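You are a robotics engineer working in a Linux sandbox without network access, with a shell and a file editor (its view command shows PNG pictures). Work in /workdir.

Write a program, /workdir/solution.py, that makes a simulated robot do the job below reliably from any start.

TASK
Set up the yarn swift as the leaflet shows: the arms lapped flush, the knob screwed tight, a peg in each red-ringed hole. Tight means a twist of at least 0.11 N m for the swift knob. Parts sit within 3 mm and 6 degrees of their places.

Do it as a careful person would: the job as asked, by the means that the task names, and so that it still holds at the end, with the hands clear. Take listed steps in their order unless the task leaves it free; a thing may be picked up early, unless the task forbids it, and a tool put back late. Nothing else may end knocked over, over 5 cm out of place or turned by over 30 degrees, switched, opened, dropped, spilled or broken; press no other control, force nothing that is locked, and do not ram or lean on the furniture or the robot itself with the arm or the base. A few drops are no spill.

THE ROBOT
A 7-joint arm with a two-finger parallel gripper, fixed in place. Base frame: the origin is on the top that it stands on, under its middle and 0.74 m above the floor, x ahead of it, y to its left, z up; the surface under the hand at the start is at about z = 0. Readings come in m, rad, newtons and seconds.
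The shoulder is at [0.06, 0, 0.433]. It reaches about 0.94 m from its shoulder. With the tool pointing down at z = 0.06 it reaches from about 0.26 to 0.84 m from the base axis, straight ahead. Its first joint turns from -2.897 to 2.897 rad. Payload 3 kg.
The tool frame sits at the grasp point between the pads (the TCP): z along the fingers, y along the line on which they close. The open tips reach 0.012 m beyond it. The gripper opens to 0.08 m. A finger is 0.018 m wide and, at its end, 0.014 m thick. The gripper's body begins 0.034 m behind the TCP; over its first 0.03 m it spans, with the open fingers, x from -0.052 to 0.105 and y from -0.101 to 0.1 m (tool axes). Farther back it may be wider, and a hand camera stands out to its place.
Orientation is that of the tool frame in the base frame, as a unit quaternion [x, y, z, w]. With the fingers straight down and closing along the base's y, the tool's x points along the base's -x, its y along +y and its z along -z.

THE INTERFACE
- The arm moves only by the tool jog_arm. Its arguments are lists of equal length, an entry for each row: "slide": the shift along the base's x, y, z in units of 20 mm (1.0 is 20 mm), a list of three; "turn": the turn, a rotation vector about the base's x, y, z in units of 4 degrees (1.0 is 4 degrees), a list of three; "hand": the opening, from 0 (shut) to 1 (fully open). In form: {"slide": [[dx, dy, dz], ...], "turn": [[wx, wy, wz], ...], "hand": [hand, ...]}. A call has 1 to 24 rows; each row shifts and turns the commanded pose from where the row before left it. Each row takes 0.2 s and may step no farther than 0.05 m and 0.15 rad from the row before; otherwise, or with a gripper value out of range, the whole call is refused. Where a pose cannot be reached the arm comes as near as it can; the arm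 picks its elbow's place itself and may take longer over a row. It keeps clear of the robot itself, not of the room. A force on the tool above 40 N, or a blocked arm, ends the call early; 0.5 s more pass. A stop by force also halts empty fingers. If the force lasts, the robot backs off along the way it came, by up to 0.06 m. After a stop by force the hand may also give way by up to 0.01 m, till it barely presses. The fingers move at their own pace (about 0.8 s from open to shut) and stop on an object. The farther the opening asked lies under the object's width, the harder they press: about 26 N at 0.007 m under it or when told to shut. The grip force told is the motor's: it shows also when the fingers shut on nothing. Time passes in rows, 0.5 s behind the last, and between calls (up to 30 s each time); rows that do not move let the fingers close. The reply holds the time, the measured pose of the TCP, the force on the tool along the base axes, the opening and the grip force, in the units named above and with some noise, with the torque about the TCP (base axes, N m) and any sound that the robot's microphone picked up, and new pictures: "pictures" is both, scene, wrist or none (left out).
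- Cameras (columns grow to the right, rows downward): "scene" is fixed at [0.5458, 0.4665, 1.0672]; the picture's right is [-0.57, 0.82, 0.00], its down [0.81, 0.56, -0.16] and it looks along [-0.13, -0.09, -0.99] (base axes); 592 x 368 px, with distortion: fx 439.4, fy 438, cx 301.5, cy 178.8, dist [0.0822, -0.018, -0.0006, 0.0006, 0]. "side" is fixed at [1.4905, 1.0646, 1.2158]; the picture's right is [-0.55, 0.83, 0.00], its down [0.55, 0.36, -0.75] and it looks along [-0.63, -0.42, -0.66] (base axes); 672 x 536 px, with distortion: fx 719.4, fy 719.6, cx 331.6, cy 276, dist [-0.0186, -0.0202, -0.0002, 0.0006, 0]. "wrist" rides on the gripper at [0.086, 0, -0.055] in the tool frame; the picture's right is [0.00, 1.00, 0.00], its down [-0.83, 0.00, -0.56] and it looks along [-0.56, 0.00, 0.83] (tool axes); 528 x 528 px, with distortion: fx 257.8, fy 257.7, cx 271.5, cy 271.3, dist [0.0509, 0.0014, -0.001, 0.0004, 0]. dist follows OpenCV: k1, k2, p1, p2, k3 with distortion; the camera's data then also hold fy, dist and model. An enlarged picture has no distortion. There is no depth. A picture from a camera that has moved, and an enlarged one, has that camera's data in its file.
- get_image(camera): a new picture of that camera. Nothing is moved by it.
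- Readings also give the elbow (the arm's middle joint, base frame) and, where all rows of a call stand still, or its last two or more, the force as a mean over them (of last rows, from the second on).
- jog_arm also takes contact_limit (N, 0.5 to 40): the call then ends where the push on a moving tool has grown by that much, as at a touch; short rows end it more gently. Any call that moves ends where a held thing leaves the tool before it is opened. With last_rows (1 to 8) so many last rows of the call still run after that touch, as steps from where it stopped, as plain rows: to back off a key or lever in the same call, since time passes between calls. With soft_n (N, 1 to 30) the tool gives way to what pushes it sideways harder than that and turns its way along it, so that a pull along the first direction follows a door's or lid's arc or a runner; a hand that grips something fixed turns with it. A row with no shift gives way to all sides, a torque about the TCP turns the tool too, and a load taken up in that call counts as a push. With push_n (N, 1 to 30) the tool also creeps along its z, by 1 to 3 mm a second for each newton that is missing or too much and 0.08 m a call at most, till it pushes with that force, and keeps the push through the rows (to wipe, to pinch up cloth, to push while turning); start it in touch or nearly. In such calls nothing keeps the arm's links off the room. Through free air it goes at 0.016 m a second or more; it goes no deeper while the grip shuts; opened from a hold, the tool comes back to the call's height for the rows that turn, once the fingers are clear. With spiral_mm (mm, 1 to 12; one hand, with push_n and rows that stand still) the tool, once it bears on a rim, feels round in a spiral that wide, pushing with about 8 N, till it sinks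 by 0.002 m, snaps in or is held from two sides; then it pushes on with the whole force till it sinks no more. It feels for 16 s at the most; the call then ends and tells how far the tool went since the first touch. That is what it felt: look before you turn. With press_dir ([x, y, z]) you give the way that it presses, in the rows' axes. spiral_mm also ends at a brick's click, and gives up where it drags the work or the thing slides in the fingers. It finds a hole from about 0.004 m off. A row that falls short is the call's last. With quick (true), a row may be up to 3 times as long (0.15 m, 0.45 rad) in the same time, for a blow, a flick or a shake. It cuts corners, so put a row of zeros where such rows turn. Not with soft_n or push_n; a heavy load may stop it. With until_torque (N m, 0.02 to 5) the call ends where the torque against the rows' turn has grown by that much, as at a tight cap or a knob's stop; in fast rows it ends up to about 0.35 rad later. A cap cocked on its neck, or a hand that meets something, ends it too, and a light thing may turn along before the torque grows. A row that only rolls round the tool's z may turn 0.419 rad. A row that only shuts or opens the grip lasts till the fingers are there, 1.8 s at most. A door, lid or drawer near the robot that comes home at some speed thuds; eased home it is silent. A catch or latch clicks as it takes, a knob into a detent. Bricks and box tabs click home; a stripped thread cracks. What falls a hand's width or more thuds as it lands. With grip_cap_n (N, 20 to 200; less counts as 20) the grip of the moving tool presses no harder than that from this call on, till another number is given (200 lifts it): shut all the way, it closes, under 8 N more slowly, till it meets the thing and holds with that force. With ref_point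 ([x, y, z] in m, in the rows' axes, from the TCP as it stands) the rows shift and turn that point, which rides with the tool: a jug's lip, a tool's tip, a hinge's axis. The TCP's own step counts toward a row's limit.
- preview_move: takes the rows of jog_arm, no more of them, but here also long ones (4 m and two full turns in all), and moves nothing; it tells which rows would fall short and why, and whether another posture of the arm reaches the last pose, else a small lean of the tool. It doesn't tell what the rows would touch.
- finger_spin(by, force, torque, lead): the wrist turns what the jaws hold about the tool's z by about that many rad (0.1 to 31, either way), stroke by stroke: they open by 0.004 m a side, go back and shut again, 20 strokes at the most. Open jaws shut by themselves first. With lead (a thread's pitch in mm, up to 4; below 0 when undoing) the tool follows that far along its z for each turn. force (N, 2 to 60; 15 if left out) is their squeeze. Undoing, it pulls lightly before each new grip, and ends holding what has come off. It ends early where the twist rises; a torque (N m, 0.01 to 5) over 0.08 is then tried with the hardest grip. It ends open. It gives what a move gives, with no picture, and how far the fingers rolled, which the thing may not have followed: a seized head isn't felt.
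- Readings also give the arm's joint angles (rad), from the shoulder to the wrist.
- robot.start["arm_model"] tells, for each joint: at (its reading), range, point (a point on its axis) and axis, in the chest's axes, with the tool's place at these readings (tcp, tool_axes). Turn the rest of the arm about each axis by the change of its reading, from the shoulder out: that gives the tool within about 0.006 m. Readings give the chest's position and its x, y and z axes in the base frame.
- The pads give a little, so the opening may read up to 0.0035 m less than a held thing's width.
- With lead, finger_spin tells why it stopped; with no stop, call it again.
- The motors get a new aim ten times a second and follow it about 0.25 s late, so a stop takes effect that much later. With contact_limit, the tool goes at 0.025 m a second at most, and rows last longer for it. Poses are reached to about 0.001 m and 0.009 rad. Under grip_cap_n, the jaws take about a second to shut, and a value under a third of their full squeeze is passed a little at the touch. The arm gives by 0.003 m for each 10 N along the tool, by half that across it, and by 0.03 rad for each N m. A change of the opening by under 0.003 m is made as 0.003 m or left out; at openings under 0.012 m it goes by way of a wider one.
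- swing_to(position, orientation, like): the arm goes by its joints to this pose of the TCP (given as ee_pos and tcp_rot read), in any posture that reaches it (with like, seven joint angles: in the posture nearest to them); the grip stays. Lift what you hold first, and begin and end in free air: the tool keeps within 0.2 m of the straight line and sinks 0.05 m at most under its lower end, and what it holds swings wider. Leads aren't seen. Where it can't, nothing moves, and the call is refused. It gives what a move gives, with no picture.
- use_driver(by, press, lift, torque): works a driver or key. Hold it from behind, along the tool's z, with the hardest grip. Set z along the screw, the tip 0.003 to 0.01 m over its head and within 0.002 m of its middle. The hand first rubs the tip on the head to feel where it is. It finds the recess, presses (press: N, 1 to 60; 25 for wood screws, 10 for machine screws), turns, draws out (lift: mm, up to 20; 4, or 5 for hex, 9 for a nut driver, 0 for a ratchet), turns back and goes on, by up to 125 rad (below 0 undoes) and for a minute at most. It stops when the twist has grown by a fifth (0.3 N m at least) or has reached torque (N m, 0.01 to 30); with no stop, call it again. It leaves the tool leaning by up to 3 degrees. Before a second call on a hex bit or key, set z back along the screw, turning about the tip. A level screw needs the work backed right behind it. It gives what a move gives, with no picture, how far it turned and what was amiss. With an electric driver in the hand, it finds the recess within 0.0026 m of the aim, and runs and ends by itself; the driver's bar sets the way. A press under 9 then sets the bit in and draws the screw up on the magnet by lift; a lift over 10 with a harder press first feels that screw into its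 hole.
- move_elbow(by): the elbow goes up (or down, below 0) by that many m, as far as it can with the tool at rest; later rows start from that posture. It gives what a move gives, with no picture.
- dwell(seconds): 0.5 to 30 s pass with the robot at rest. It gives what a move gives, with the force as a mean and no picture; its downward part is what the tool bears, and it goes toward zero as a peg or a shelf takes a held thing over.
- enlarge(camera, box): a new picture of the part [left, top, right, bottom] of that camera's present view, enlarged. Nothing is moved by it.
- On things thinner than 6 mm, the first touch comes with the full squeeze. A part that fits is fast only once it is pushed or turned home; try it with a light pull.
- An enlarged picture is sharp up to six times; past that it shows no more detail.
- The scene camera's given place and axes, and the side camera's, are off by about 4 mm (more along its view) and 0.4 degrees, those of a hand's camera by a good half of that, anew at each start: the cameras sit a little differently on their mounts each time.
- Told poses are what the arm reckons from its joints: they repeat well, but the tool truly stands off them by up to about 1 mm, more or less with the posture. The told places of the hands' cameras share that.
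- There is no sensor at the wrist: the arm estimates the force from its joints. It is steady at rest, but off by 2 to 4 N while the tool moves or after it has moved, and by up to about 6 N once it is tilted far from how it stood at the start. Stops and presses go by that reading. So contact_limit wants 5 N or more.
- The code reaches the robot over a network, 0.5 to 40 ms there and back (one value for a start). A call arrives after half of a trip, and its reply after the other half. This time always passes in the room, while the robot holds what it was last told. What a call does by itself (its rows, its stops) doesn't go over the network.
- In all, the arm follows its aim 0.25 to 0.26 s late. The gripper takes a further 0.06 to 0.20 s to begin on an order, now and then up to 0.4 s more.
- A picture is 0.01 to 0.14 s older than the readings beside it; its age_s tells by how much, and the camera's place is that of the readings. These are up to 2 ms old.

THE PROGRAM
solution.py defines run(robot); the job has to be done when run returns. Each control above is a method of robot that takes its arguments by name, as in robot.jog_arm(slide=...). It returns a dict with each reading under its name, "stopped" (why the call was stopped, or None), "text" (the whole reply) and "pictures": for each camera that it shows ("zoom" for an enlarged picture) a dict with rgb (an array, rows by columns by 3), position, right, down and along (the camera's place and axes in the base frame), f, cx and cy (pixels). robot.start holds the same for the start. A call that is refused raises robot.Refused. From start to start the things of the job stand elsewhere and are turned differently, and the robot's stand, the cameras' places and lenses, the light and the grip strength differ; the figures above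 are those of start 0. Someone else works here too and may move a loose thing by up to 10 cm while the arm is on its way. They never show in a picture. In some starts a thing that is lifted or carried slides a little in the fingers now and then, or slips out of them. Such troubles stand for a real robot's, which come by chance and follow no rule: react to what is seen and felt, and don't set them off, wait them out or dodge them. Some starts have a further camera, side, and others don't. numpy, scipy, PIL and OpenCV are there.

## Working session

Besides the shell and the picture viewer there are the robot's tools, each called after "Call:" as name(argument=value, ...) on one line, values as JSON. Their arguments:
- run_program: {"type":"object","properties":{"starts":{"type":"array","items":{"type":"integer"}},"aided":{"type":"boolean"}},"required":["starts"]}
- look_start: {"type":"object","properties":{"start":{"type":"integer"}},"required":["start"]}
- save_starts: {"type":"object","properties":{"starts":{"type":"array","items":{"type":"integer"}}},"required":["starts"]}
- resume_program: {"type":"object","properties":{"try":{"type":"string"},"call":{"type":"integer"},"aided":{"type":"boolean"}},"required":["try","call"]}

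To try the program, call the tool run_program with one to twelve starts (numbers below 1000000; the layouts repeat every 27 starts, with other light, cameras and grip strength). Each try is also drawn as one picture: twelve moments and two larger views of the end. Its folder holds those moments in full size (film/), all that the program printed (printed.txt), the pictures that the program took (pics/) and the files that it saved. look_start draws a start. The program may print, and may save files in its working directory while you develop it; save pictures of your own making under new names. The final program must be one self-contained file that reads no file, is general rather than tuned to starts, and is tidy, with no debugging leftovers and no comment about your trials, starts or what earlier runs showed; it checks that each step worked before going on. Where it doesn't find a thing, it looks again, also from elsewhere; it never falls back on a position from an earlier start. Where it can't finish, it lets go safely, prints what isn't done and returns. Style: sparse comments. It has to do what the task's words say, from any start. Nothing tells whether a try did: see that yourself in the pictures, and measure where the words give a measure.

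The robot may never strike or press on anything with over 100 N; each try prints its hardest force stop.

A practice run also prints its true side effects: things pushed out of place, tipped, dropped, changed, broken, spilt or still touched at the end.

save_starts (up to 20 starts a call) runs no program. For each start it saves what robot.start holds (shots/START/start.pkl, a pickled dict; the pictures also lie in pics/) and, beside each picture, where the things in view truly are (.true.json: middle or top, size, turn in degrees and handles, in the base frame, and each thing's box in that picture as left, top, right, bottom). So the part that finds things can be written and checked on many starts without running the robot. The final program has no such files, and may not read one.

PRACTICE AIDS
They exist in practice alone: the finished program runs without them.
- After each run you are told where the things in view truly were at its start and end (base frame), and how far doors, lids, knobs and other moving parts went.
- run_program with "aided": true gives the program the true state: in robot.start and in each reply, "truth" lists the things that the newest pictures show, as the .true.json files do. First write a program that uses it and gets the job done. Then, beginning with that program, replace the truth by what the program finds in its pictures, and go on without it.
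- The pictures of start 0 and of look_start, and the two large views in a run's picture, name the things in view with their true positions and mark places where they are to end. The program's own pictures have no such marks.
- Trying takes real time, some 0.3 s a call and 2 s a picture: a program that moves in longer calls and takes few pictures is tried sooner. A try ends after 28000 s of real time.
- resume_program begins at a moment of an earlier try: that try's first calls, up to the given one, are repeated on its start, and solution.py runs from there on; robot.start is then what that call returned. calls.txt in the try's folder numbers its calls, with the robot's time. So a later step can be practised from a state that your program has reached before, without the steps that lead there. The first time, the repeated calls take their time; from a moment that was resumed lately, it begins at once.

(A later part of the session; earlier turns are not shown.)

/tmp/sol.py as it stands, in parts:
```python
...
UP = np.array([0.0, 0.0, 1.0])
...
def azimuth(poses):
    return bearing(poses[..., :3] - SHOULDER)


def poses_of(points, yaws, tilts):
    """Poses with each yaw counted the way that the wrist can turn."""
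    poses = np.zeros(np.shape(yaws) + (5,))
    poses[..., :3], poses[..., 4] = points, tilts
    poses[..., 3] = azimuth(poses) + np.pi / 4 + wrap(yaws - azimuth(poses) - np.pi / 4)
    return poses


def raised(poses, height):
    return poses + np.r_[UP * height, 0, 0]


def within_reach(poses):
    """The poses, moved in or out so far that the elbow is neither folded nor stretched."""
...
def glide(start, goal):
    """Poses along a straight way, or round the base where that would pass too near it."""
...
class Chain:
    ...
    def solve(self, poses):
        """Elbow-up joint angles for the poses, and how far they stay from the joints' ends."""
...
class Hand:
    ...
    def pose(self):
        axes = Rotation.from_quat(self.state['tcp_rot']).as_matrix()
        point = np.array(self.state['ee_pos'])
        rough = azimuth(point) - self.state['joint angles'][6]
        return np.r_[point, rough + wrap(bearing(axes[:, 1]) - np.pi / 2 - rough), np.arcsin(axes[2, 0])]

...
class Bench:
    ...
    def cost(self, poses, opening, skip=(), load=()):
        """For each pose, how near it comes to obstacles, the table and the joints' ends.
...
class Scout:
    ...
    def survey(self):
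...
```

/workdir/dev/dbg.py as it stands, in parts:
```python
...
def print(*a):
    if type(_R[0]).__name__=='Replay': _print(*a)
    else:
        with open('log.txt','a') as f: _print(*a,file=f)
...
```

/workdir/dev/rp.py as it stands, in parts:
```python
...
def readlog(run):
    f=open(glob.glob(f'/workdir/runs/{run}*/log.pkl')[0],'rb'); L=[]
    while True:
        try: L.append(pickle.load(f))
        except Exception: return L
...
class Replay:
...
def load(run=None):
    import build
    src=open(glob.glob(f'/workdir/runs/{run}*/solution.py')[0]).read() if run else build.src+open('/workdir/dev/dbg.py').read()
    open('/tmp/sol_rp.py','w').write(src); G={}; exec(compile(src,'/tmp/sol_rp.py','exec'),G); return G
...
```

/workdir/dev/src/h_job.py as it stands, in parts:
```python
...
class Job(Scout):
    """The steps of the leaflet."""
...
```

Call:
run_program(starts=[1,2,3,4,6,8], aided=true)

```text
start 1: the program ran to its end; ended at 168 s after 141 calls; force stops 0; side effects: none; picture: runs/017_start1/film.png
truly, at the start (base frame, m): swift foot middle [0.563, 0.069, 0.041], turned -87.0 degrees; thrust ring middle [0.653, 0.329, 0.005], turned 136.0 degrees; swift arm middle [0.346, -0.088, 0.009], turned 123.0 degrees; swift arm middle [0.265, -0.192, 0.009], turned 147.0 degrees; yarn peg middle [0.631, 0.207, 0.057], turned 45.0 degrees; yarn peg middle [0.663, 0.239, 0.057], turned 45.0 degrees; yarn peg middle [0.695, 0.271, 0.057], turned 45.0 degrees; yarn peg middle [0.726, 0.303, 0.057], turned 45.0 degrees; swift knob middle [0.717, 0.17, 0.014], turned 177.0 degrees
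truly, at the end (base frame, m): swift foot middle [0.563, 0.069, 0.041], turned -87.0 degrees; thrust ring middle [0.563, 0.069, 0.045], turned -149.0 degrees; swift arm middle [0.563, 0.07, 0.058], turned 82.0 degrees; swift arm middle [0.326, -0.278, 0.009], turned 145.0 degrees; yarn peg middle [0.631, 0.207, 0.057], turned 45.0 degrees; yarn peg middle [0.663, 0.239, 0.057], turned 45.0 degrees; yarn peg middle [0.695, 0.271, 0.057], turned 45.0 degrees; yarn peg middle [0.726, 0.303, 0.057], turned 45.0 degrees; swift knob middle [0.717, 0.17, 0.014], turned 177.0 degrees
Dropped('a part slipped out of the fingers')

start 2: the program ran to its end; ended at 621 s after 391 calls; force stops 0; side effects: none; picture: runs/017_start2/film.png
truly, at the start (base frame, m): swift foot middle [0.645, 0.045, 0.041], turned 77.0 degrees; thrust ring middle [0.469, -0.149, 0.005], turned 157.0 degrees; swift arm middle [0.691, -0.206, 0.009], turned 28.0 degrees; swift arm middle [0.778, -0.385, 0.009], turned -114.0 degrees; yarn peg middle [0.43, 0.065, 0.057], turned 135.0 degrees; yarn peg middle [0.398, 0.097, 0.057], turned 135.0 degrees; yarn peg middle [0.366, 0.129, 0.057], turned 135.0 degrees; yarn peg middle [0.334, 0.161, 0.057], turned 135.0 degrees; swift knob middle [0.492, -0.037, 0.014], turned -125.0 degrees; lantern cane middle [0.227, 0.326, 0.047], turned 135.0 degrees; lantern cane middle [0.254, 0.353, 0.047], turned 135.0 degrees; lantern cane middle [0.2, 0.299, 0.047], turned 135.0 degrees; lantern cane middle [0.281, 0.38, 0.047], turned 135.0 degrees; lantern cane middle [0.173, 0.272, 0.047], turned 135.0 degrees
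truly, at the end (base frame, m): swift foot middle [0.645, 0.045, 0.041], turned 76.0 degrees; thrust ring middle [0.646, 0.045, 0.045], turned 171.0 degrees; swift arm middle [0.646, 0.044, 0.058], turned 60.0 degrees; swift arm middle [0.646, 0.044, 0.058], turned -30.0 degrees; yarn peg middle [0.576, -0.077, 0.1], turned 59.0 degrees; yarn peg middle [0.715, 0.166, 0.1], turned 60.0 degrees; yarn peg middle [0.767, -0.026, 0.1], turned 151.0 degrees; yarn peg middle [0.524, 0.114, 0.1], turned 135.0 degrees; swift knob middle [0.645, 0.045, 0.082], turned -122.0 degrees

start 3: the program ran to its end; ended at 448 s after 251 calls; force stops 0; side effects: none; picture: runs/017_start3/film.png
truly, at the start (base frame, m): swift foot middle [0.484, 0.024, 0.041], turned 153.0 degrees; thrust ring middle [0.696, 0.033, 0.005], turned -50.0 degrees; swift arm middle [0.36, -0.183, 0.009], turned -31.0 degrees; swift arm middle [0.225, -0.25, 0.009], turned 140.0 degrees; yarn peg middle [0.631, 0.136, 0.057], turned 45.0 degrees; yarn peg middle [0.663, 0.168, 0.057], turned 45.0 degrees; yarn peg middle [0.695, 0.2, 0.057], turned 45.0 degrees; yarn peg middle [0.727, 0.232, 0.057], turned 45.0 degrees; swift knob middle [0.689, -0.064, 0.014], turned 159.0 degrees; leaflet middle [0.323, 0.265, 0.133], turned 56.0 degrees
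truly, at the end (base frame, m): swift foot middle [0.403, -0.021, 0.041], turned 152.0 degrees; thrust ring middle [0.404, -0.021, 0.045], turned -50.0 degrees; swift arm middle [0.404, -0.022, 0.058], turned -98.0 degrees; swift arm middle [0.404, -0.021, 0.058], turned -8.0 degrees; yarn peg middle [0.631, 0.136, 0.057], turned 45.0 degrees; yarn peg middle [0.663, 0.168, 0.057], turned 45.0 degrees; yarn peg middle [0.695, 0.2, 0.057], turned 45.0 degrees; yarn peg middle [0.727, 0.232, 0.057], turned 45.0 degrees; swift knob middle [0.403, -0.021, 0.082], turned 163.0 degrees; leaflet middle [0.323, 0.265, 0.133], turned 56.0 degrees; lantern cane middle [0.865, 0.366, 0.047], turned 45.0 degrees; lantern cane middle [0.892, 0.339, 0.047], turned 45.0 degrees; lantern cane middle [0.838, 0.392, 0.047], turned 45.0 degrees; lantern cane middle [0.919, 0.312, 0.047], turned 45.0 degrees; lantern cane middle [0.945, 0.285, 0.047], turned 45.0 degrees; lantern cane middle [0.972, 0.258, 0.047], turned 45.0 degrees
AttributeError("'NoneType' object has no attribute 'terms'")

start 4: the program ran to its end; ended at 266 s after 218 calls; force stops 0; side effects: none; picture: runs/017_start4/film.png
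truly, at the start (base frame, m): swift foot middle [0.359, 0.358, 0.041], turned -89.0 degrees; thrust ring middle [0.347, 0.195, 0.005], turned -3.0 degrees; swift arm middle [0.63, 0.322, 0.009], turned 63.0 degrees; swift arm middle [0.818, 0.332, 0.009], turned -83.0 degrees; yarn peg middle [0.207, 0.3, 0.057], turned 180.0 degrees; yarn peg middle [0.162, 0.3, 0.057], turned 180.0 degrees; yarn peg middle [0.117, 0.3, 0.057], turned 180.0 degrees; yarn peg middle [0.072, 0.3, 0.057], turned 180.0 degrees; swift knob middle [0.406, 0.501, 0.014], turned -88.0 degrees; lantern cane middle [-0.12, 0.455, 0.047], turned 180.0 degrees; lantern cane middle [-0.12, 0.417, 0.047], turned 180.0 degrees; lantern cane middle [-0.12, 0.379, 0.047], turned 180.0 degrees; lantern cane middle [-0.12, 0.341, 0.047], turned 180.0 degrees; lantern cane middle [-0.12, 0.303, 0.047], turned 180.0 degrees; lantern cane middle [-0.12, 0.265, 0.047], turned 180.0 degrees
truly, at the end (base frame, m): swift foot middle [0.359, 0.358, 0.041], turned -89.0 degrees; thrust ring middle [0.359, 0.358, 0.045], turned 28.0 degrees; swift arm middle [0.36, 0.358, 0.058], turned 45.0 degrees; swift arm middle [0.359, 0.358, 0.058], turned -45.0 degrees; yarn peg middle [0.207, 0.3, 0.057], turned 180.0 degrees; yarn peg middle [0.162, 0.3, 0.057], turned 180.0 degrees; yarn peg middle [0.117, 0.3, 0.057], turned 180.0 degrees; yarn peg middle [0.072, 0.3, 0.057], turned 180.0 degrees; swift knob middle [0.328, 0.458, 0.014], turned -89.0 degrees
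Trouble('there is no room to grasp the knob')

start 6: the program ran to its end; ended at 557 s after 344 calls; force stops 0; side effects: none; picture: runs/017_start6/film.png
truly, at the start (base frame, m): swift foot middle [0.564, 0.127, 0.041], turned -172.0 degrees; thrust ring middle [0.735, 0.036, 0.005], turned -151.0 degrees; swift arm middle [0.657, -0.177, 0.009], turned 80.0 degrees; swift arm middle [0.742, -0.364, 0.009], turned -146.0 degrees; yarn peg middle [0.43, 0.065, 0.057], turned 135.0 degrees; yarn peg middle [0.398, 0.097, 0.057], turned 135.0 degrees; yarn peg middle [0.366, 0.129, 0.057], turned 135.0 degrees; yarn peg middle [0.334, 0.161, 0.057], turned 135.0 degrees; swift knob middle [0.504, -0.079, 0.014], turned 176.0 degrees; lantern cane middle [0.227, 0.326, 0.047], turned 135.0 degrees; lantern cane middle [0.254, 0.353, 0.047], turned 135.0 degrees; lantern cane middle [0.2, 0.299, 0.047], turned 135.0 degrees; lantern cane middle [0.281, 0.38, 0.047], turned 135.0 degrees; lantern cane middle [0.173, 0.272, 0.047], turned 135.0 degrees; lantern cane middle [0.308, 0.407, 0.047], turned 135.0 degrees
truly, at the end (base frame, m): swift foot middle [0.564, 0.127, 0.041], turned -172.0 degrees; thrust ring middle [0.563, 0.128, 0.045], turned -150.0 degrees; swift arm middle [0.563, 0.127, 0.058], turned 45.0 degrees; swift arm middle [0.563, 0.127, 0.058], turned -45.0 degrees; yarn peg middle [0.464, 0.028, 0.1], turned 46.0 degrees; yarn peg middle [0.662, 0.028, 0.1], turned 135.0 degrees; yarn peg middle [0.464, 0.226, 0.1], turned 132.0 degrees; yarn peg middle [0.662, 0.226, 0.1], turned -151.0 degrees; swift knob middle [0.564, 0.127, 0.082], turned 177.0 degrees

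start 8: the program ran to its end; ended at 12 s after 11 calls; force stops 0; side effects: none; picture: runs/017_start8/film.png
truly, at the start (base frame, m): swift foot middle [0.414, -0.325, 0.041], turned 50.0 degrees; thrust ring middle [0.222, -0.241, 0.005], turned 48.0 degrees; swift arm middle [0.331, -0.572, 0.009], turned 17.0 degrees; swift arm middle [0.317, -0.696, 0.009], turned 175.0 degrees; yarn peg middle [0.3, -0.107, 0.057], turned 90.0 degrees; yarn peg middle [0.3, -0.062, 0.057], turned 90.0 degrees; yarn peg middle [0.3, -0.017, 0.057], turned 90.0 degrees; yarn peg middle [0.3, 0.028, 0.057], turned 90.0 degrees; swift knob middle [0.252, 0.082, 0.014], turned -42.0 degrees; lantern cane middle [0.455, 0.22, 0.047], turned 90.0 degrees; lantern cane middle [0.417, 0.22, 0.047], turned 90.0 degrees; lantern cane middle [0.379, 0.22, 0.047], turned 90.0 degrees; lantern cane middle [0.303, 0.22, 0.047], turned 90.0 degrees; lantern cane middle [0.265, 0.22, 0.047], turned 90.0 degrees; lantern ring middle [0.42, 0.35, 0.007], turned 90.0 degrees; knurled nut middle [0.28, 0.31, 0.009], turned 90.0 degrees
truly, at the end (base frame, m): swift foot middle [0.414, -0.325, 0.041], turned 50.0 degrees; thrust ring middle [0.222, -0.241, 0.005], turned 48.0 degrees; swift arm middle [0.331, -0.572, 0.009], turned 17.0 degrees; swift arm middle [0.317, -0.696, 0.009], turned 175.0 degrees; yarn peg middle [0.3, -0.107, 0.057], turned 90.0 degrees; yarn peg middle [0.3, -0.062, 0.057], turned 90.0 degrees; yarn peg middle [0.3, -0.017, 0.057], turned 90.0 degrees; yarn peg middle [0.3, 0.028, 0.057], turned 90.0 degrees; swift knob middle [0.252, 0.082, 0.014], turned -42.0 degrees; lantern cane middle [0.265, 0.22, 0.047], turned 90.0 degrees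; lantern cane middle [0.303, 0.22, 0.047], turned 90.0 degrees; lantern cane middle [0.341, 0.22, 0.047], turned 90.0 degrees; lantern cane middle [0.379, 0.22, 0.047], turned 90.0 degrees; knurled nut middle [0.28, 0.31, 0.009], turned 90.0 degrees; knurled nut middle [0.28, 0.38, 0.009], turned 90.0 degrees; lantern cane middle [0.417, 0.22, 0.047], turned 90.0 degrees
Trouble('there is no free way for the arm')
```

```bash
cd /workdir/runs; for s in 1 3 4 8; do echo == $s; grep -v '^    [a-z]* .* y.*t\[0. 0.\]$' 017_start$s/log.txt | tail -n 17 | cut -c1-230; done
```

```text
== 1
    self.travel(within_reach(raised(poses[choice], depth + 0.014 + lift)))
    ~~~~~~~~~~~^^^^^^^^^^^^^^^^^^^^^^^^^^^^^^^^^^^^^^^^^^^^^^^^^^^^^^^^^^^
  File "solution.py", line 795, in travel
    self.hand.follow(up)
    ~~~~~~~~~~~~~~~~^^^^
  File "solution.py", line 610, in follow
    if self.jog(rows[first:first + 24], **options):
       ~~~~~~~~^^^^^^^^^^^^^^^^^^^^^^^^^^^^^^^^^^^
  File "solution.py", line 585, in jog
    return self.note(reply, 'contact_limit' in options)
           ~~~~~~~~~^^^^^^^^^^^^^^^^^^^^^^^^^^^^^^^^^^^
  File "solution.py", line 573, in note
    raise Dropped('a part slipped out of the fingers')
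<run_path>.Dropped: a part slipped out of the fingers

[('swift knob', [0.717, 0.17, 0.014], 0), ('yarn peg', [0.631, 0.207, 0.057], 0), ('yarn peg', [0.663, 0.239, 0.057], 0), ('yarn peg', [0.695, 0.271, 0.057], 0), ('yarn peg', [0.726, 0.303, 0.057], 0), ('swift arm', [0.563, 0.07, 
calls 141 t 167.4 cpu 13
== 3
^^^
  File "solution.py", line 1347, in new
    try: r=old(self,*a,**k)
           ~~~^^^^^^^^^^^^^
  File "solution.py", line 893, in find
    if self.spot(self.hand.look(), name, last.p, 0.2):
       ~~~~~~~~~^^^^^^^^^^^^^^^^^^^^^^^^^^^^^^^^^^^^^
  File "solution.py", line 817, in spot
    score, frame = search(view, KINDS[name].pattern, middle, half)[0]
                   ~~~~~~^^^^^^^^^^^^^^^^^^^^^^^^^^^^^^^^^^^^^^^^^
  File "solution.py", line 387, in search
    rim = int(max(length(points[:, :2]).max() for _, _, points in pattern.terms) / cell) + 2
                                                                  ^^^^^^^^^^^^^
AttributeError: 'NoneType' object has no attribute 'terms'

[('swift knob', [0.403, -0.021, 0.082], 0), ('yarn peg', [0.631, 0.136, 0.057], 0), ('yarn peg', [0.663, 0.168, 0.057], 0), ('yarn peg', [0.695, 0.2, 0.057], 0), ('yarn peg', [0.727, 0.232, 0.057], 0), ('swift arm', [0.404, -0.022
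calls 251 t 447.4 cpu 19
== 4
    try: r=old(self,*a,**k)
           ~~~^^^^^^^^^^^^^
  File "solution.py", line 1287, in screw_knob
    self.mount('knob', lambda: self.on_spindle(THREAD_START), self.measure_foot, SPINDLE_TOP - THREAD_START)
    ~~~~~~~~~~^^^^^^^^^^^^^^^^^^^^^^^^^^^^^^^^^^^^^^^^^^^^^^^^^^^^^^^^^^^^^^^^^^^^^^^^^^^^^^^^^^^^^^^^^^^^^^
  File "solution.py", line 1219, in mount
    self.pick(name)
    ~~~~~~~~~^^^^^^
  File "solution.py", line 1347, in new
    try: r=old(self,*a,**k)
           ~~~^^^^^^^^^^^^^
  File "solution.py", line 1097, in pick
    raise Trouble(f'there is no room to grasp the {name}')
<run_path>.Trouble: there is no room to grasp the knob

[('swift knob', [0.328, 0.458, 0.014], 0), ('swift foot', [0.359, 0.358, 0.041], 0), ('thrust ring', [0.359, 0.358, 0.045], 0), ('swift arm', [0.36, 0.358, 0.058], 0), ('swift arm', [0.359, 0.358, 0.058], 180), ('yarn peg', [0.207
calls 218 t 265.8 cpu 18
== 8
 > calibrate[] #9 t9.0
    ~~~^^^^^^^^^^^^^
  File "solution.py", line 1347, in new
    try: r=old(self,*a,**k)
           ~~~^^^^^^^^^^^^^
  File "solution.py", line 915, in calibrate
    self.travel(within_reach(raised(low[k], lift)))
    ~~~~~~~~~~~^^^^^^^^^^^^^^^^^^^^^^^^^^^^^^^^^^^^
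  File "solution.py", line 793, in travel
    up, across, down = self.bench.route(self.hand.pose, goal, max(self.hand.opening, self.hand.asked), self.load, sagged)
                       ~~~~~~~~~~~~~~~~^^^^^^^^^^^^^^^^^^^^^^^^^^^^^^^^^^^^^^^^^^^^^^^^^^^^^^^^^^^^^^^^^^^^^^^^^^^^^^^^^^
  File "solution.py", line 763, in route
    raise Trouble('there is no free way for the arm')
<run_path>.Trouble: there is no free way for the arm

[('swift knob', [0.252, 0.082, 0.014], 0), ('swift arm', [0.331, -0.572, 0.009], 0), ('swift arm', [0.317, -0.696, 0.009], 180), ('yarn peg', [0.3, -0.107, 0.057], 0), ('yarn peg', [0.3, -0.062, 0.057], 0), ('yarn peg', [0.3, -0.0
calls 11 t 9.0 cpu 3
```

```bash
cd /workdir/runs; grep -n -B30 '^ *File\|Traceback' 017_start1/log.txt | grep -v 'File\|~~\|\^\^' | sed -n '1,200p' | tail -n +1 | grep -A14 'lay_upper' | cut -c1-250; grep 'locate' 017_start3/log.txt | tail -3 | cut -c1-250; grep -A12 'plan_cross' 017_start4/log.txt | cut -c1-200; grep -A6 'screw_knob\[' 017_start4/log.txt | cut -c1-200;  head -14 017_start8/log.txt; tail -n 12 017_start1/calls.txt | cut -c1-200
```

```text
40-> lay_upper_arm[] #115 t140.0
41- > pick['upper arm'] #115 t140.0
42-  locate['upper arm'] #123 -> True [ 265.  -191.6    0. ] y147.3 t[0. 0.] truth [0.265, -0.192, 0.009] y147.0 t180 q[0.99, 0.37, 0.37, 1.0, 1.0] pose [ 0.2902 -0.2125  0.0996 -0.5758  0.0044] q3 -0.023
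43-  locate['upper arm'] #127 -> True [ 265.2 -191.8    0. ] y147.3 t[0. 0.] truth [0.265, -0.192, 0.009] y147.0 t180 q[0.99, 0.36, 0.37, 0.99, 0.99] pose [ 0.2927 -0.2092  0.0445 -0.5758 -0.0069] q3 -0.026
44- > insert[0.033, 0.003] #132 t160.3
45-   #133 t162.8 jog_arm [0.3073, -0.2221, 0.2597] F [0.3, 1.3, -3.0] op 0.0 stopped in row 10: the held thing left the tool; the commanded pose is now the measured on []  
46-6, in insert
47-    self.travel(within_reach(raised(poses[choice], depth + 0.014 + lift)))
50-    self.hand.follow(up)
53-    if self.jog(rows[first:first + 24], **options):
56-    return self.note(reply, 'contact_limit' in options)
  locate['knob'] #208 -> True [688.6 -63.5   0. ] y0.0 t[0. 0.] truth [0.689, -0.064, 0.014] y159.0 t0 q[1.0] pose [ 0.6955 -0.0646  0.1042  0.5258 -0.0005] q3 0.009
  locate['knob'] #211 -> True [688.7 -63.3   0. ] y0.0 t[0. 0.] truth [0.689, -0.064, 0.014] y159.0 t0 q[0.99] pose [ 0.6885 -0.064   0.0506  0.5176  0.001 ] q3 0.002
  locate['peg 1'] #246 -> False [640.1 131.3   9. ] y45.0 t[0. 0.] truth [0.631, 0.136, 0.057] y45.0 t0 q[0.2] pose [ 0.6403  0.1313  0.1634  0.7877 -0.0022] q3 0.009
 plan_cross[] #75 ->  45 knob 8.5
 > pick['lower arm'] #75 t91.9
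  locate['lower arm'] #84 -> True [630.6 321.9   0. ] y63.1 t[0. 0.] truth [0.63, 0.322, 0.009] y63.0 t0 q[0.99, 0.99, 0.54] pose [ 0.6468  0.3516  0.0998  1.0956 -0.0051] q3 0.024
  locate['lower arm'] #88 -> True [630.5 321.7   0. ] y63.1 t[0. 0.] truth [0.63, 0.322, 0.009] y63.0 t0 q[0.98, 0.98, 0.49] pose [0.6453 0.3508 0.0445 1.0966 0.0038] q3 0.021
 > insert[0.033, 0.003] #93 t116.1
  measure_held[] #101 -> True [33.1 -0.3 15.1] up [-0.1  0.1] q[0.87] pose [ 0.3842  0.3813  0.2202  0.7859 -0.0018] q3 -0.01
  measure_held[] #105 -> True [33.1 -0.3 15. ] up [-0.   0.1] q[0.89] pose [ 0.3819  0.3812  0.1119  0.7859 -0.0018] q3 -0.002
  measure_foot[] #106 -> True [359.6 357.6   0. ] y0.0 t[0. 0.] truth [0.359, 0.358, 0.041] y-89.0 t0 q[1.0]
   #110 t135.3 jog_arm [0.3838, 0.381, 0.0639] F [-1.3, 0.7, 1.4] op 0.03 stopped in row 12: the force on the tool changed by as much as was asked; the commanded po []  
 > release[] #110 t135.3
 confirm['lower arm'] #117 -> True [359.6 357.6  49. ] y45.0 t[0. 0.] truth [0.36, 0.358, 0.058] y45.0 t0 q[0.97] fit [359.9 357.5  49.2] y45.1 t[ 0.3 -0.1]
> lay_upper_arm[] #117 t141.3
 > pick['upper arm'] #117 t141.3
> screw_knob[] #203 t249.7
 > pick['knob'] #203 t249.7
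  locate['knob'] #209 -> True [405.8 501.2   0. ] y0.0 t[0. 0.] truth [0.406, 0.501, 0.014] y-88.0 t0 q[1.0] pose [0.406  0.4998 0.1049 2.0968 0.4469] q3 -0.031
   #210 MOVED swift knob [0.406, 0.501, 0.014] [0.328, 0.458, 0.014]
  locate['knob'] #212 -> False [405.8 501.2   0. ] y0.0 t[0. 0.] truth [0.328, 0.458, 0.014] y-89.0 t0 q[0.0] pose [0.4053 0.5031 0.0497 2.0971 0.4484] q3 -0.031
  > find['knob'] #212 t259.3
~~~^^
 > survey[] #0 t0
survey[] #9 ->  
    foot [ 412. -340.    0.] y0.0 t[0. 0.]
    rack [296. -52.   0.] y93.0 t[0. 0.]
    peg 1 [ 299.5 -119.4    9. ] y93.0 t[0. 0.]
    peg 2 [297.2 -74.5   9. ] y93.0 t[0. 0.]
    peg 3 [294.8 -29.5   9. ] y93.0 t[0. 0.]
    peg 4 [292.5  15.4   9. ] y93.0 t[0. 0.]
    lower arm [ 328. -584.    0.] y16.5 t[0. 0.]
    upper arm [ 316. -708.    0.] y174.0 t[0. 0.]
    ring [ 220. -256.    0.] y0.0 t[0. 0.]
    knob [248.  76.   0.] y0.0 t[0. 0.]
    fixtures [(316, array([-0.04, -0.47,  0.12])), (369, array([0.38, 0.29, 0.06]))] q[0.64]
 > calibrate[] #9 t9.0
130 157.7 s jog_arm
131 158.8 s jog_arm
132 160.3 s jog_arm
133 162.8 s jog_arm
134 163.8 s dwell
135 163.8 s get_image
136 163.8 s get_image
137 166.4 s jog_arm
138 167.4 s dwell
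139 167.4 s get_image
140 167.5 s get_image
141 167.5 s get_image
```

View /workdir/runs/017_start1/film.png

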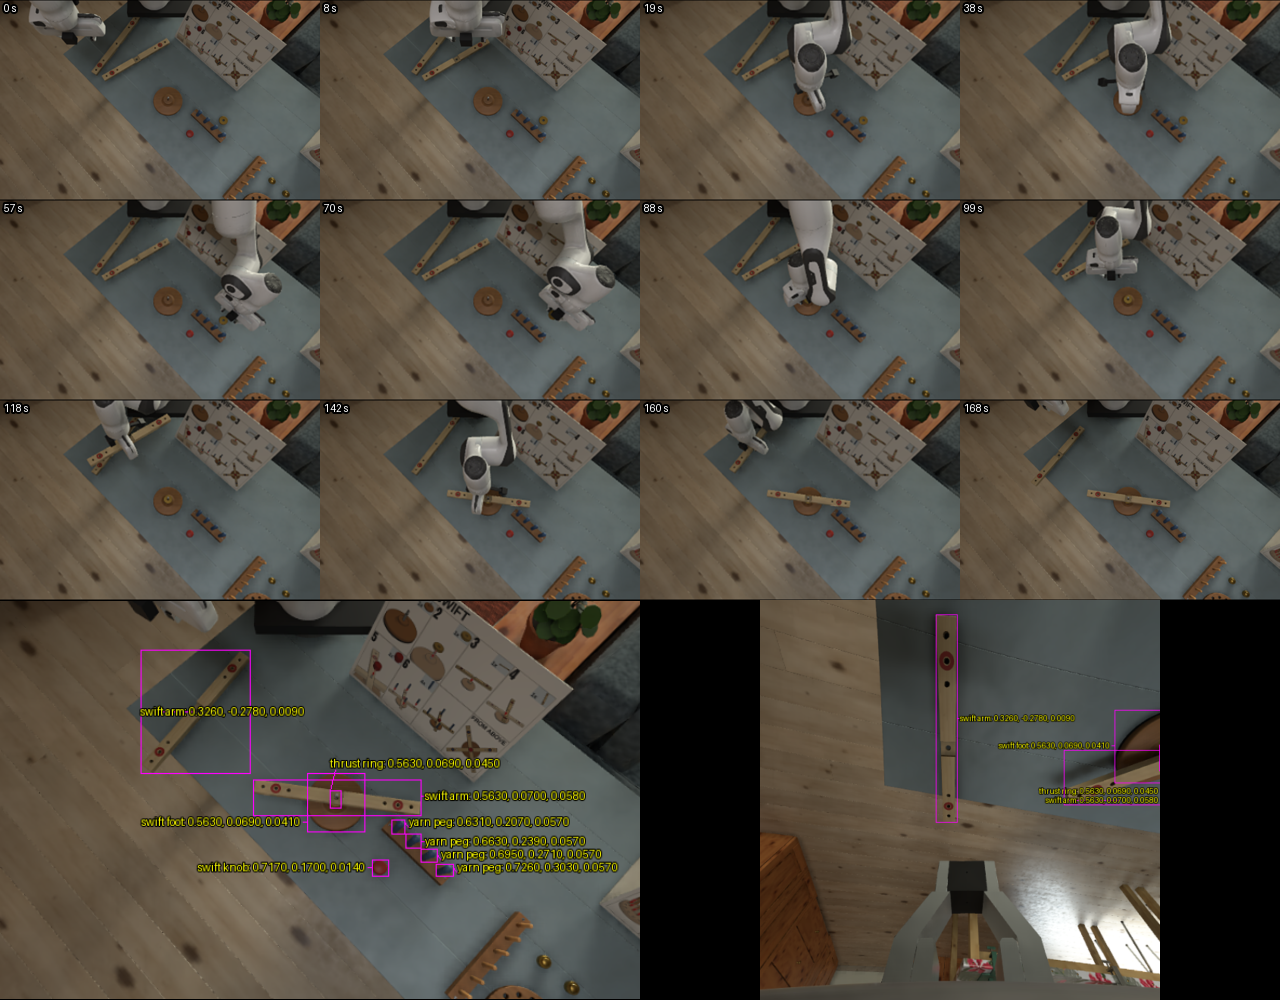

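```bash
cd /workdir/runs; for s in 1 2 3 4 6; do echo == $s; grep -A0 "measure_held\|> pick\|MOVED\|> find\|> drag\|> put" 017_start$s/log.txt | grep -v '^--' | sed 's/pose.*//; s/measure_held\[\]//; s/-> //' | tr -s ' ' | tr '\n' ' ' | sed 's/> pick/\n/g' | cut -c1-250; echo; done; cd ../dev; cat > q.py <<'E'
import rp
L=rp.readlog('017_start1')
for k in range(128,135): print(k,L[k][0],L[k][2].get('ee_pos'),L[k][2].get('opening'),L[k][2].get('finger_force'),[l for l in L[k][2]['text'].split('\n') if 'sound' in l or 'stop' in l])
print([t for t in L[140][2]['truth'] if 'arm' in t['name']])
E
python3 q.py
```

```text
== 1
 
['ring'] #38 t45.6  #54 MOVED thrust ring [0.653, 0.33, 0.005] [0.653, 0.329, 0.034]  #61 True [ 1. 0.1 15.5] up [-16.9 -0. ] q[1.0]   
['lower arm'] #74 t92.8  #99 True [33.2 0. 14.5] up [ 0.3 -0.1] q[0.94]   #103 True [32.7 0.1 17.5] up [ 2.7 -0.1] q[0.97]   
['upper arm'] #115 t140.0 

== 2
 > find['rack'] #10 t10.0  
['ring'] #70 t83.5  #85 MOVED thrust ring [0.469, -0.149, 0.005] [0.468, -0.149, 0.035]  #92 True [ 0.7 0.2 12.7] up [ 0. -0.2] q[1.0]   
['lower arm'] #104 t121.2  #130 True [32.6 0. 15.7] up [0.6 0.1] q[0.96]   #135 True [32.6 0.1 15.8] up [0.4 0.1] q[0.98]   
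['upper arm'] #147 t171.0  > drag['upper arm'] #147 t171.0  #187 True [32.2 0.1 15.4] up [ 0. -0.] q[0.96]   #191 True [32.2 0.1 15.5] up [-0.1 -0. ] q[0.93]   
['knob'] #204 t241.2  #221 MOVED swift knob [0.492, -0.037, 0.014] [0.493, -0.037, 0.044]  #228 True [ 0.1 0.1 19.1] up [-0.1 -0. ] q[1.0]   
['peg 1'] #242 t448.3  #266 True [-0.5 0.4 69.8] up [-0. -0.2] q[0.95]   
['peg 2'] #278 t490.2  #302 True [-0.7 0.2 69.1] up [ 0.1 -0.1] q[0.94]   
['peg 3'] #314 t530.8  #339 True [ 9.6 -0.1 68.7] up [-8.8 0.2] q[0.89]   
['peg 4'] #351 t575.2  #374 True [-0.7 -0.2 68.6] up [0.2 0.3] q[0.96]  

== 3
 #19 MOVED swift foot [0.484, 0.024, 0.041] [0.404, -0.021, 0.041]  > find['foot'] #41 t50.5  
['ring'] #76 t92.2  #94 MOVED thrust ring [0.696, 0.033, 0.005] [0.695, 0.033, 0.034]  #101 True [ 0.3 0. 13.7] up [ 0.4 -0.1] q[0.99]   
['lower arm'] #113 t137.1  #140 True [32.4 -0. 15.4] up [ 0.4 -0.1] q[0.92]   #144 True [32.4 -0.1 15.4] up [ 0.3 -0.1] q[0.93]   
['upper arm'] #156 t187.1  #183 True [32.9 -0. 14.1] up [-2. -0.] q[0.97]   #188 True [32.9 -0. 14.1] up [-2. -0.1] q[0.92]   
['knob'] #201 t240.5  #223 True [-0.5 0. 19.1] up [ 0.2 -0.1] q[1.0]   
['peg 1'] #237 t430.9  > find['peg 1'] #246 t443.1 

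== 4
 
['ring'] #39 t48.8  #57 MOVED thrust ring [0.347, 0.195, 0.005] [0.347, 0.195, 0.035]  #63 True [ 0. -0.1 12.9] up [ 0.3 -0. ] q[0.99]   
['lower arm'] #75 t91.9  #101 True [33.1 -0.3 15.1] up [-0.1 0.1] q[0.87]   #105 True [33.1 -0.3 15. ] up [-0. 0.1] q[0.89]   
['upper arm'] #117 t141.3  > drag['upper arm'] #117 t141.3  > find['upper arm'] #140 t172.1  > drag['upper arm'] #143 t177.5  #186 True [32.6 -0.1 15.1] up [0.2 0. ] q[0.96]   #190 True [32.6 -0.1 15.1] up [0.2 0. ] q[0.96]   
['knob'] #203 t249.7  #210 MOVED swift knob [0.406, 0.501, 0.014] [0.328, 0.458, 0.014]  > find['knob'] #212 t259.3 

== 6
 
['ring'] #41 t48.6  #55 MOVED thrust ring [0.735, 0.036, 0.005] [0.734, 0.035, 0.035]  #62 True [-0.5 -0.1 18.6] up [ 0.4 -0.1] q[1.0]   
['lower arm'] #74 t85.8  #101 True [31.5 0.1 18.6] up [ 3.6 -0. ] q[0.95]   #105 True [31.5 0.1 18.8] up [3.4 0. ] q[0.93]   
['upper arm'] #117 t136.0  #145 True [29.1 0.1 23.5] up [11.3 0. ] q[0.96]   #150 True [29. 0. 23.6] up [11.3 0.1] q[0.97]   
['knob'] #161 t187.8  #179 MOVED swift knob [0.504, -0.079, 0.014] [0.504, -0.08, 0.044]  #185 True [-0.1 0. 19.4] up [ 0.3 -0.1] q[0.96]   
['peg 1'] #199 t385.2  #223 True [ 0.4 0.4 69.3] up [-0.3 -0.4] q[0.96]   
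['peg 4'] #234 t427.7  #257 True [10.4 -0.1 67.9] up [-8.7 0. ] q[0.93]   
['peg 2'] #269 t471.6  #293 True [-0.2 -0.2 68.5] up [-0.2 0.1] q[0.95]   
['peg 3'] #305 t512.6  #328 True [-0.7 0.1 69.6] up [ 0.6 -0.2] q[0.97]  

128 jog_arm [0.2932, -0.2096, 0.0441] 0.0488 0.1 []
129 jog_arm [0.2934, -0.2098, 0.0146] 0.0488 0.0 []
130 jog_arm [0.2934, -0.2099, 0.0147] 0.0298 45.6 []
131 jog_arm [0.2932, -0.2099, 0.0145] 0.0298 44.8 []
132 jog_arm [0.2927, -0.2093, 0.0448] 0.0298 44.7 []
133 jog_arm [0.3073, -0.2221, 0.2597] 0.0 35.0 ['stopped in row 10: the held thing left the tool; the commanded pose is now the measured one']
134 dwell [0.3072, -0.2221, 0.2595] 0.0 34.9 []
[{'name': 'swift arm', 'centre': [0.563, 0.07, 0.058], 'size': [0.38, 0.03, 0.018], 'yaw': 82.0, 'tilt': 0, 'foot_top_z': [0.049, 0.067]}, {'name': 'swift arm', 'centre': [0.326, -0.278, 0.009], 'size': [0.38, 0.03, 0.018], 'yaw': 145.0, 'tilt': 0, 'foot_top_z': [0.0, 0.018]}]
```

```bash
cd /workdir/dev; cat > q.py <<'E'
import rp,numpy as np
G=rp.load(); globals().update(G); R=rp.Replay('017_start8',G); G['_R'][0]=R
j=Job(R); j.survey()
foot=j.at['foot']; yaws = azimuth(foot.p) + np.linspace(-1.7, 3.2, 13)
low = within_reach(poses_of(foot.p + UP * 0.115, yaws, 0.0)); costs = j.bench.cost(low, 0.08, ['foot']); print(costs.round(1),low[:,3])
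print(j.hand.pose, j.hand.chain.solve(j.hand.pose[None]), j.hand.chain.range)
for k in(0,4,8,12):
    leg=glide(j.hand.pose,within_reach(raised(low[k],.3))); print(j.bench.cost(leg,.08).round(), j.hand.chain.solve(leg)[1].round(2))
E
python3 q.py | tail -22
```

```text
    peg 4 [292.5  15.4   9. ] y93.0 t[0. 0.]
    lower arm [ 328. -584.    0.] y16.5 t[0. 0.]
    upper arm [ 316. -708.    0.] y174.0 t[0. 0.]
    ring [ 220. -256.    0.] y0.0 t[0. 0.]
    knob [248.  76.   0.] y0.0 t[0. 0.]
    fixtures [(316, array([-0.04, -0.47,  0.12])), (369, array([0.38, 0.29, 0.06]))] q[0.64]
[0. 0. 0. 0. 0. 0. 0. 0. 0. 0. 0. 0. 0.] [-2.4681 -2.0597 -1.6514 -1.2431 -0.8347 -0.4264 -0.0181  0.3903  0.7986  1.2069  1.6153  2.0236  2.4319]
[ 0.2761  0.3367  0.4207  0.9989 -0.0011] (array([[ 1.0002, -0.4396,  0.    ,  2.5498, -0.0001,  1.0302,  0.0015]]), array([0.4871])) [[-2.8623  2.8623]
 [-1.7279  1.7279]
 [-2.8623  2.8623]
 [ 0.1047  3.0369]
 [-2.8623  2.8623]
 [-0.576   3.1241]
 [-3.6477  2.0769]]
[   0.    0.    0.    0.    0.    0.    0.    0.    0.    0.    0.    0.    0.    0.    0.    0.    0.    1.    5. 1040. 1042. 1042. 1042. 1042. 1042. 1012.    1.    0.    0.    0.    0.    0.    0.
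    0.    0.    0.    0.] [0.49 0.45 0.41 0.38 0.35 0.32 0.29 0.27 0.25 0.23 0.22 0.2  0.19 0.18 0.18 0.18 0.18 0.18 0.19 0.2  0.21 0.23 0.25 0.27 0.29 0.32 0.34 0.37 0.41 0.44 0.48 0.52 0.56 0.52 0.47 0.42 0.38]
[   0.    0.    0.    0.    0.    0.    0.    0.    0.    0.    0.    0.    0.    0.    0.    0.    0.    1.    6. 1040. 1042. 1042. 1042. 1042. 1042. 1012.    1.    0.    0.    0.    0.    0.    0.
    0.    0.    0.    0.] [0.49 0.45 0.41 0.38 0.35 0.32 0.29 0.27 0.25 0.23 0.22 0.2  0.19 0.18 0.18 0.18 0.18 0.18 0.19 0.2  0.21 0.23 0.25 0.27 0.29 0.32 0.34 0.37 0.41 0.44 0.48 0.52 0.56 0.6  0.65 0.7  0.75]
[   0.    0.    0.    0.    0.    0.    0.    0.    0.    0.    0.    0.    0.    0.    0.    0.    0.    1.    6. 1040. 1042. 1042. 1042. 1042. 1042. 1012.    1.    0.    0.    0.    0.    0.    0.
    0.    0.    0.    0.] [0.49 0.45 0.41 0.38 0.35 0.32 0.29 0.27 0.25 0.23 0.22 0.2  0.19 0.18 0.18 0.18 0.18 0.18 0.19 0.2  0.21 0.23 0.25 0.27 0.29 0.32 0.34 0.37 0.41 0.44 0.48 0.52 0.56 0.6  0.65 0.7  0.75]
[   0.    0.    0.    0.    0.    0.    0.    0.    0.    0.    0.    0.    0.    0.    0.    0.    0.    1.    6. 1040. 1042. 1042. 1042. 1042. 1042. 1012.    1.    0.    0.    0.    0.    0.    0.
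    0.    0.    0.    0.] [0.49 0.45 0.41 0.38 0.35 0.32 0.29 0.27 0.25 0.23 0.22 0.2  0.19 0.18 0.18 0.18 0.18 0.18 0.19 0.2  0.21 0.23 0.25 0.27 0.29 0.32 0.34 0.37 0.41 0.44 0.48 0.52 0.56 0.6  0.63 0.54 0.45]
```

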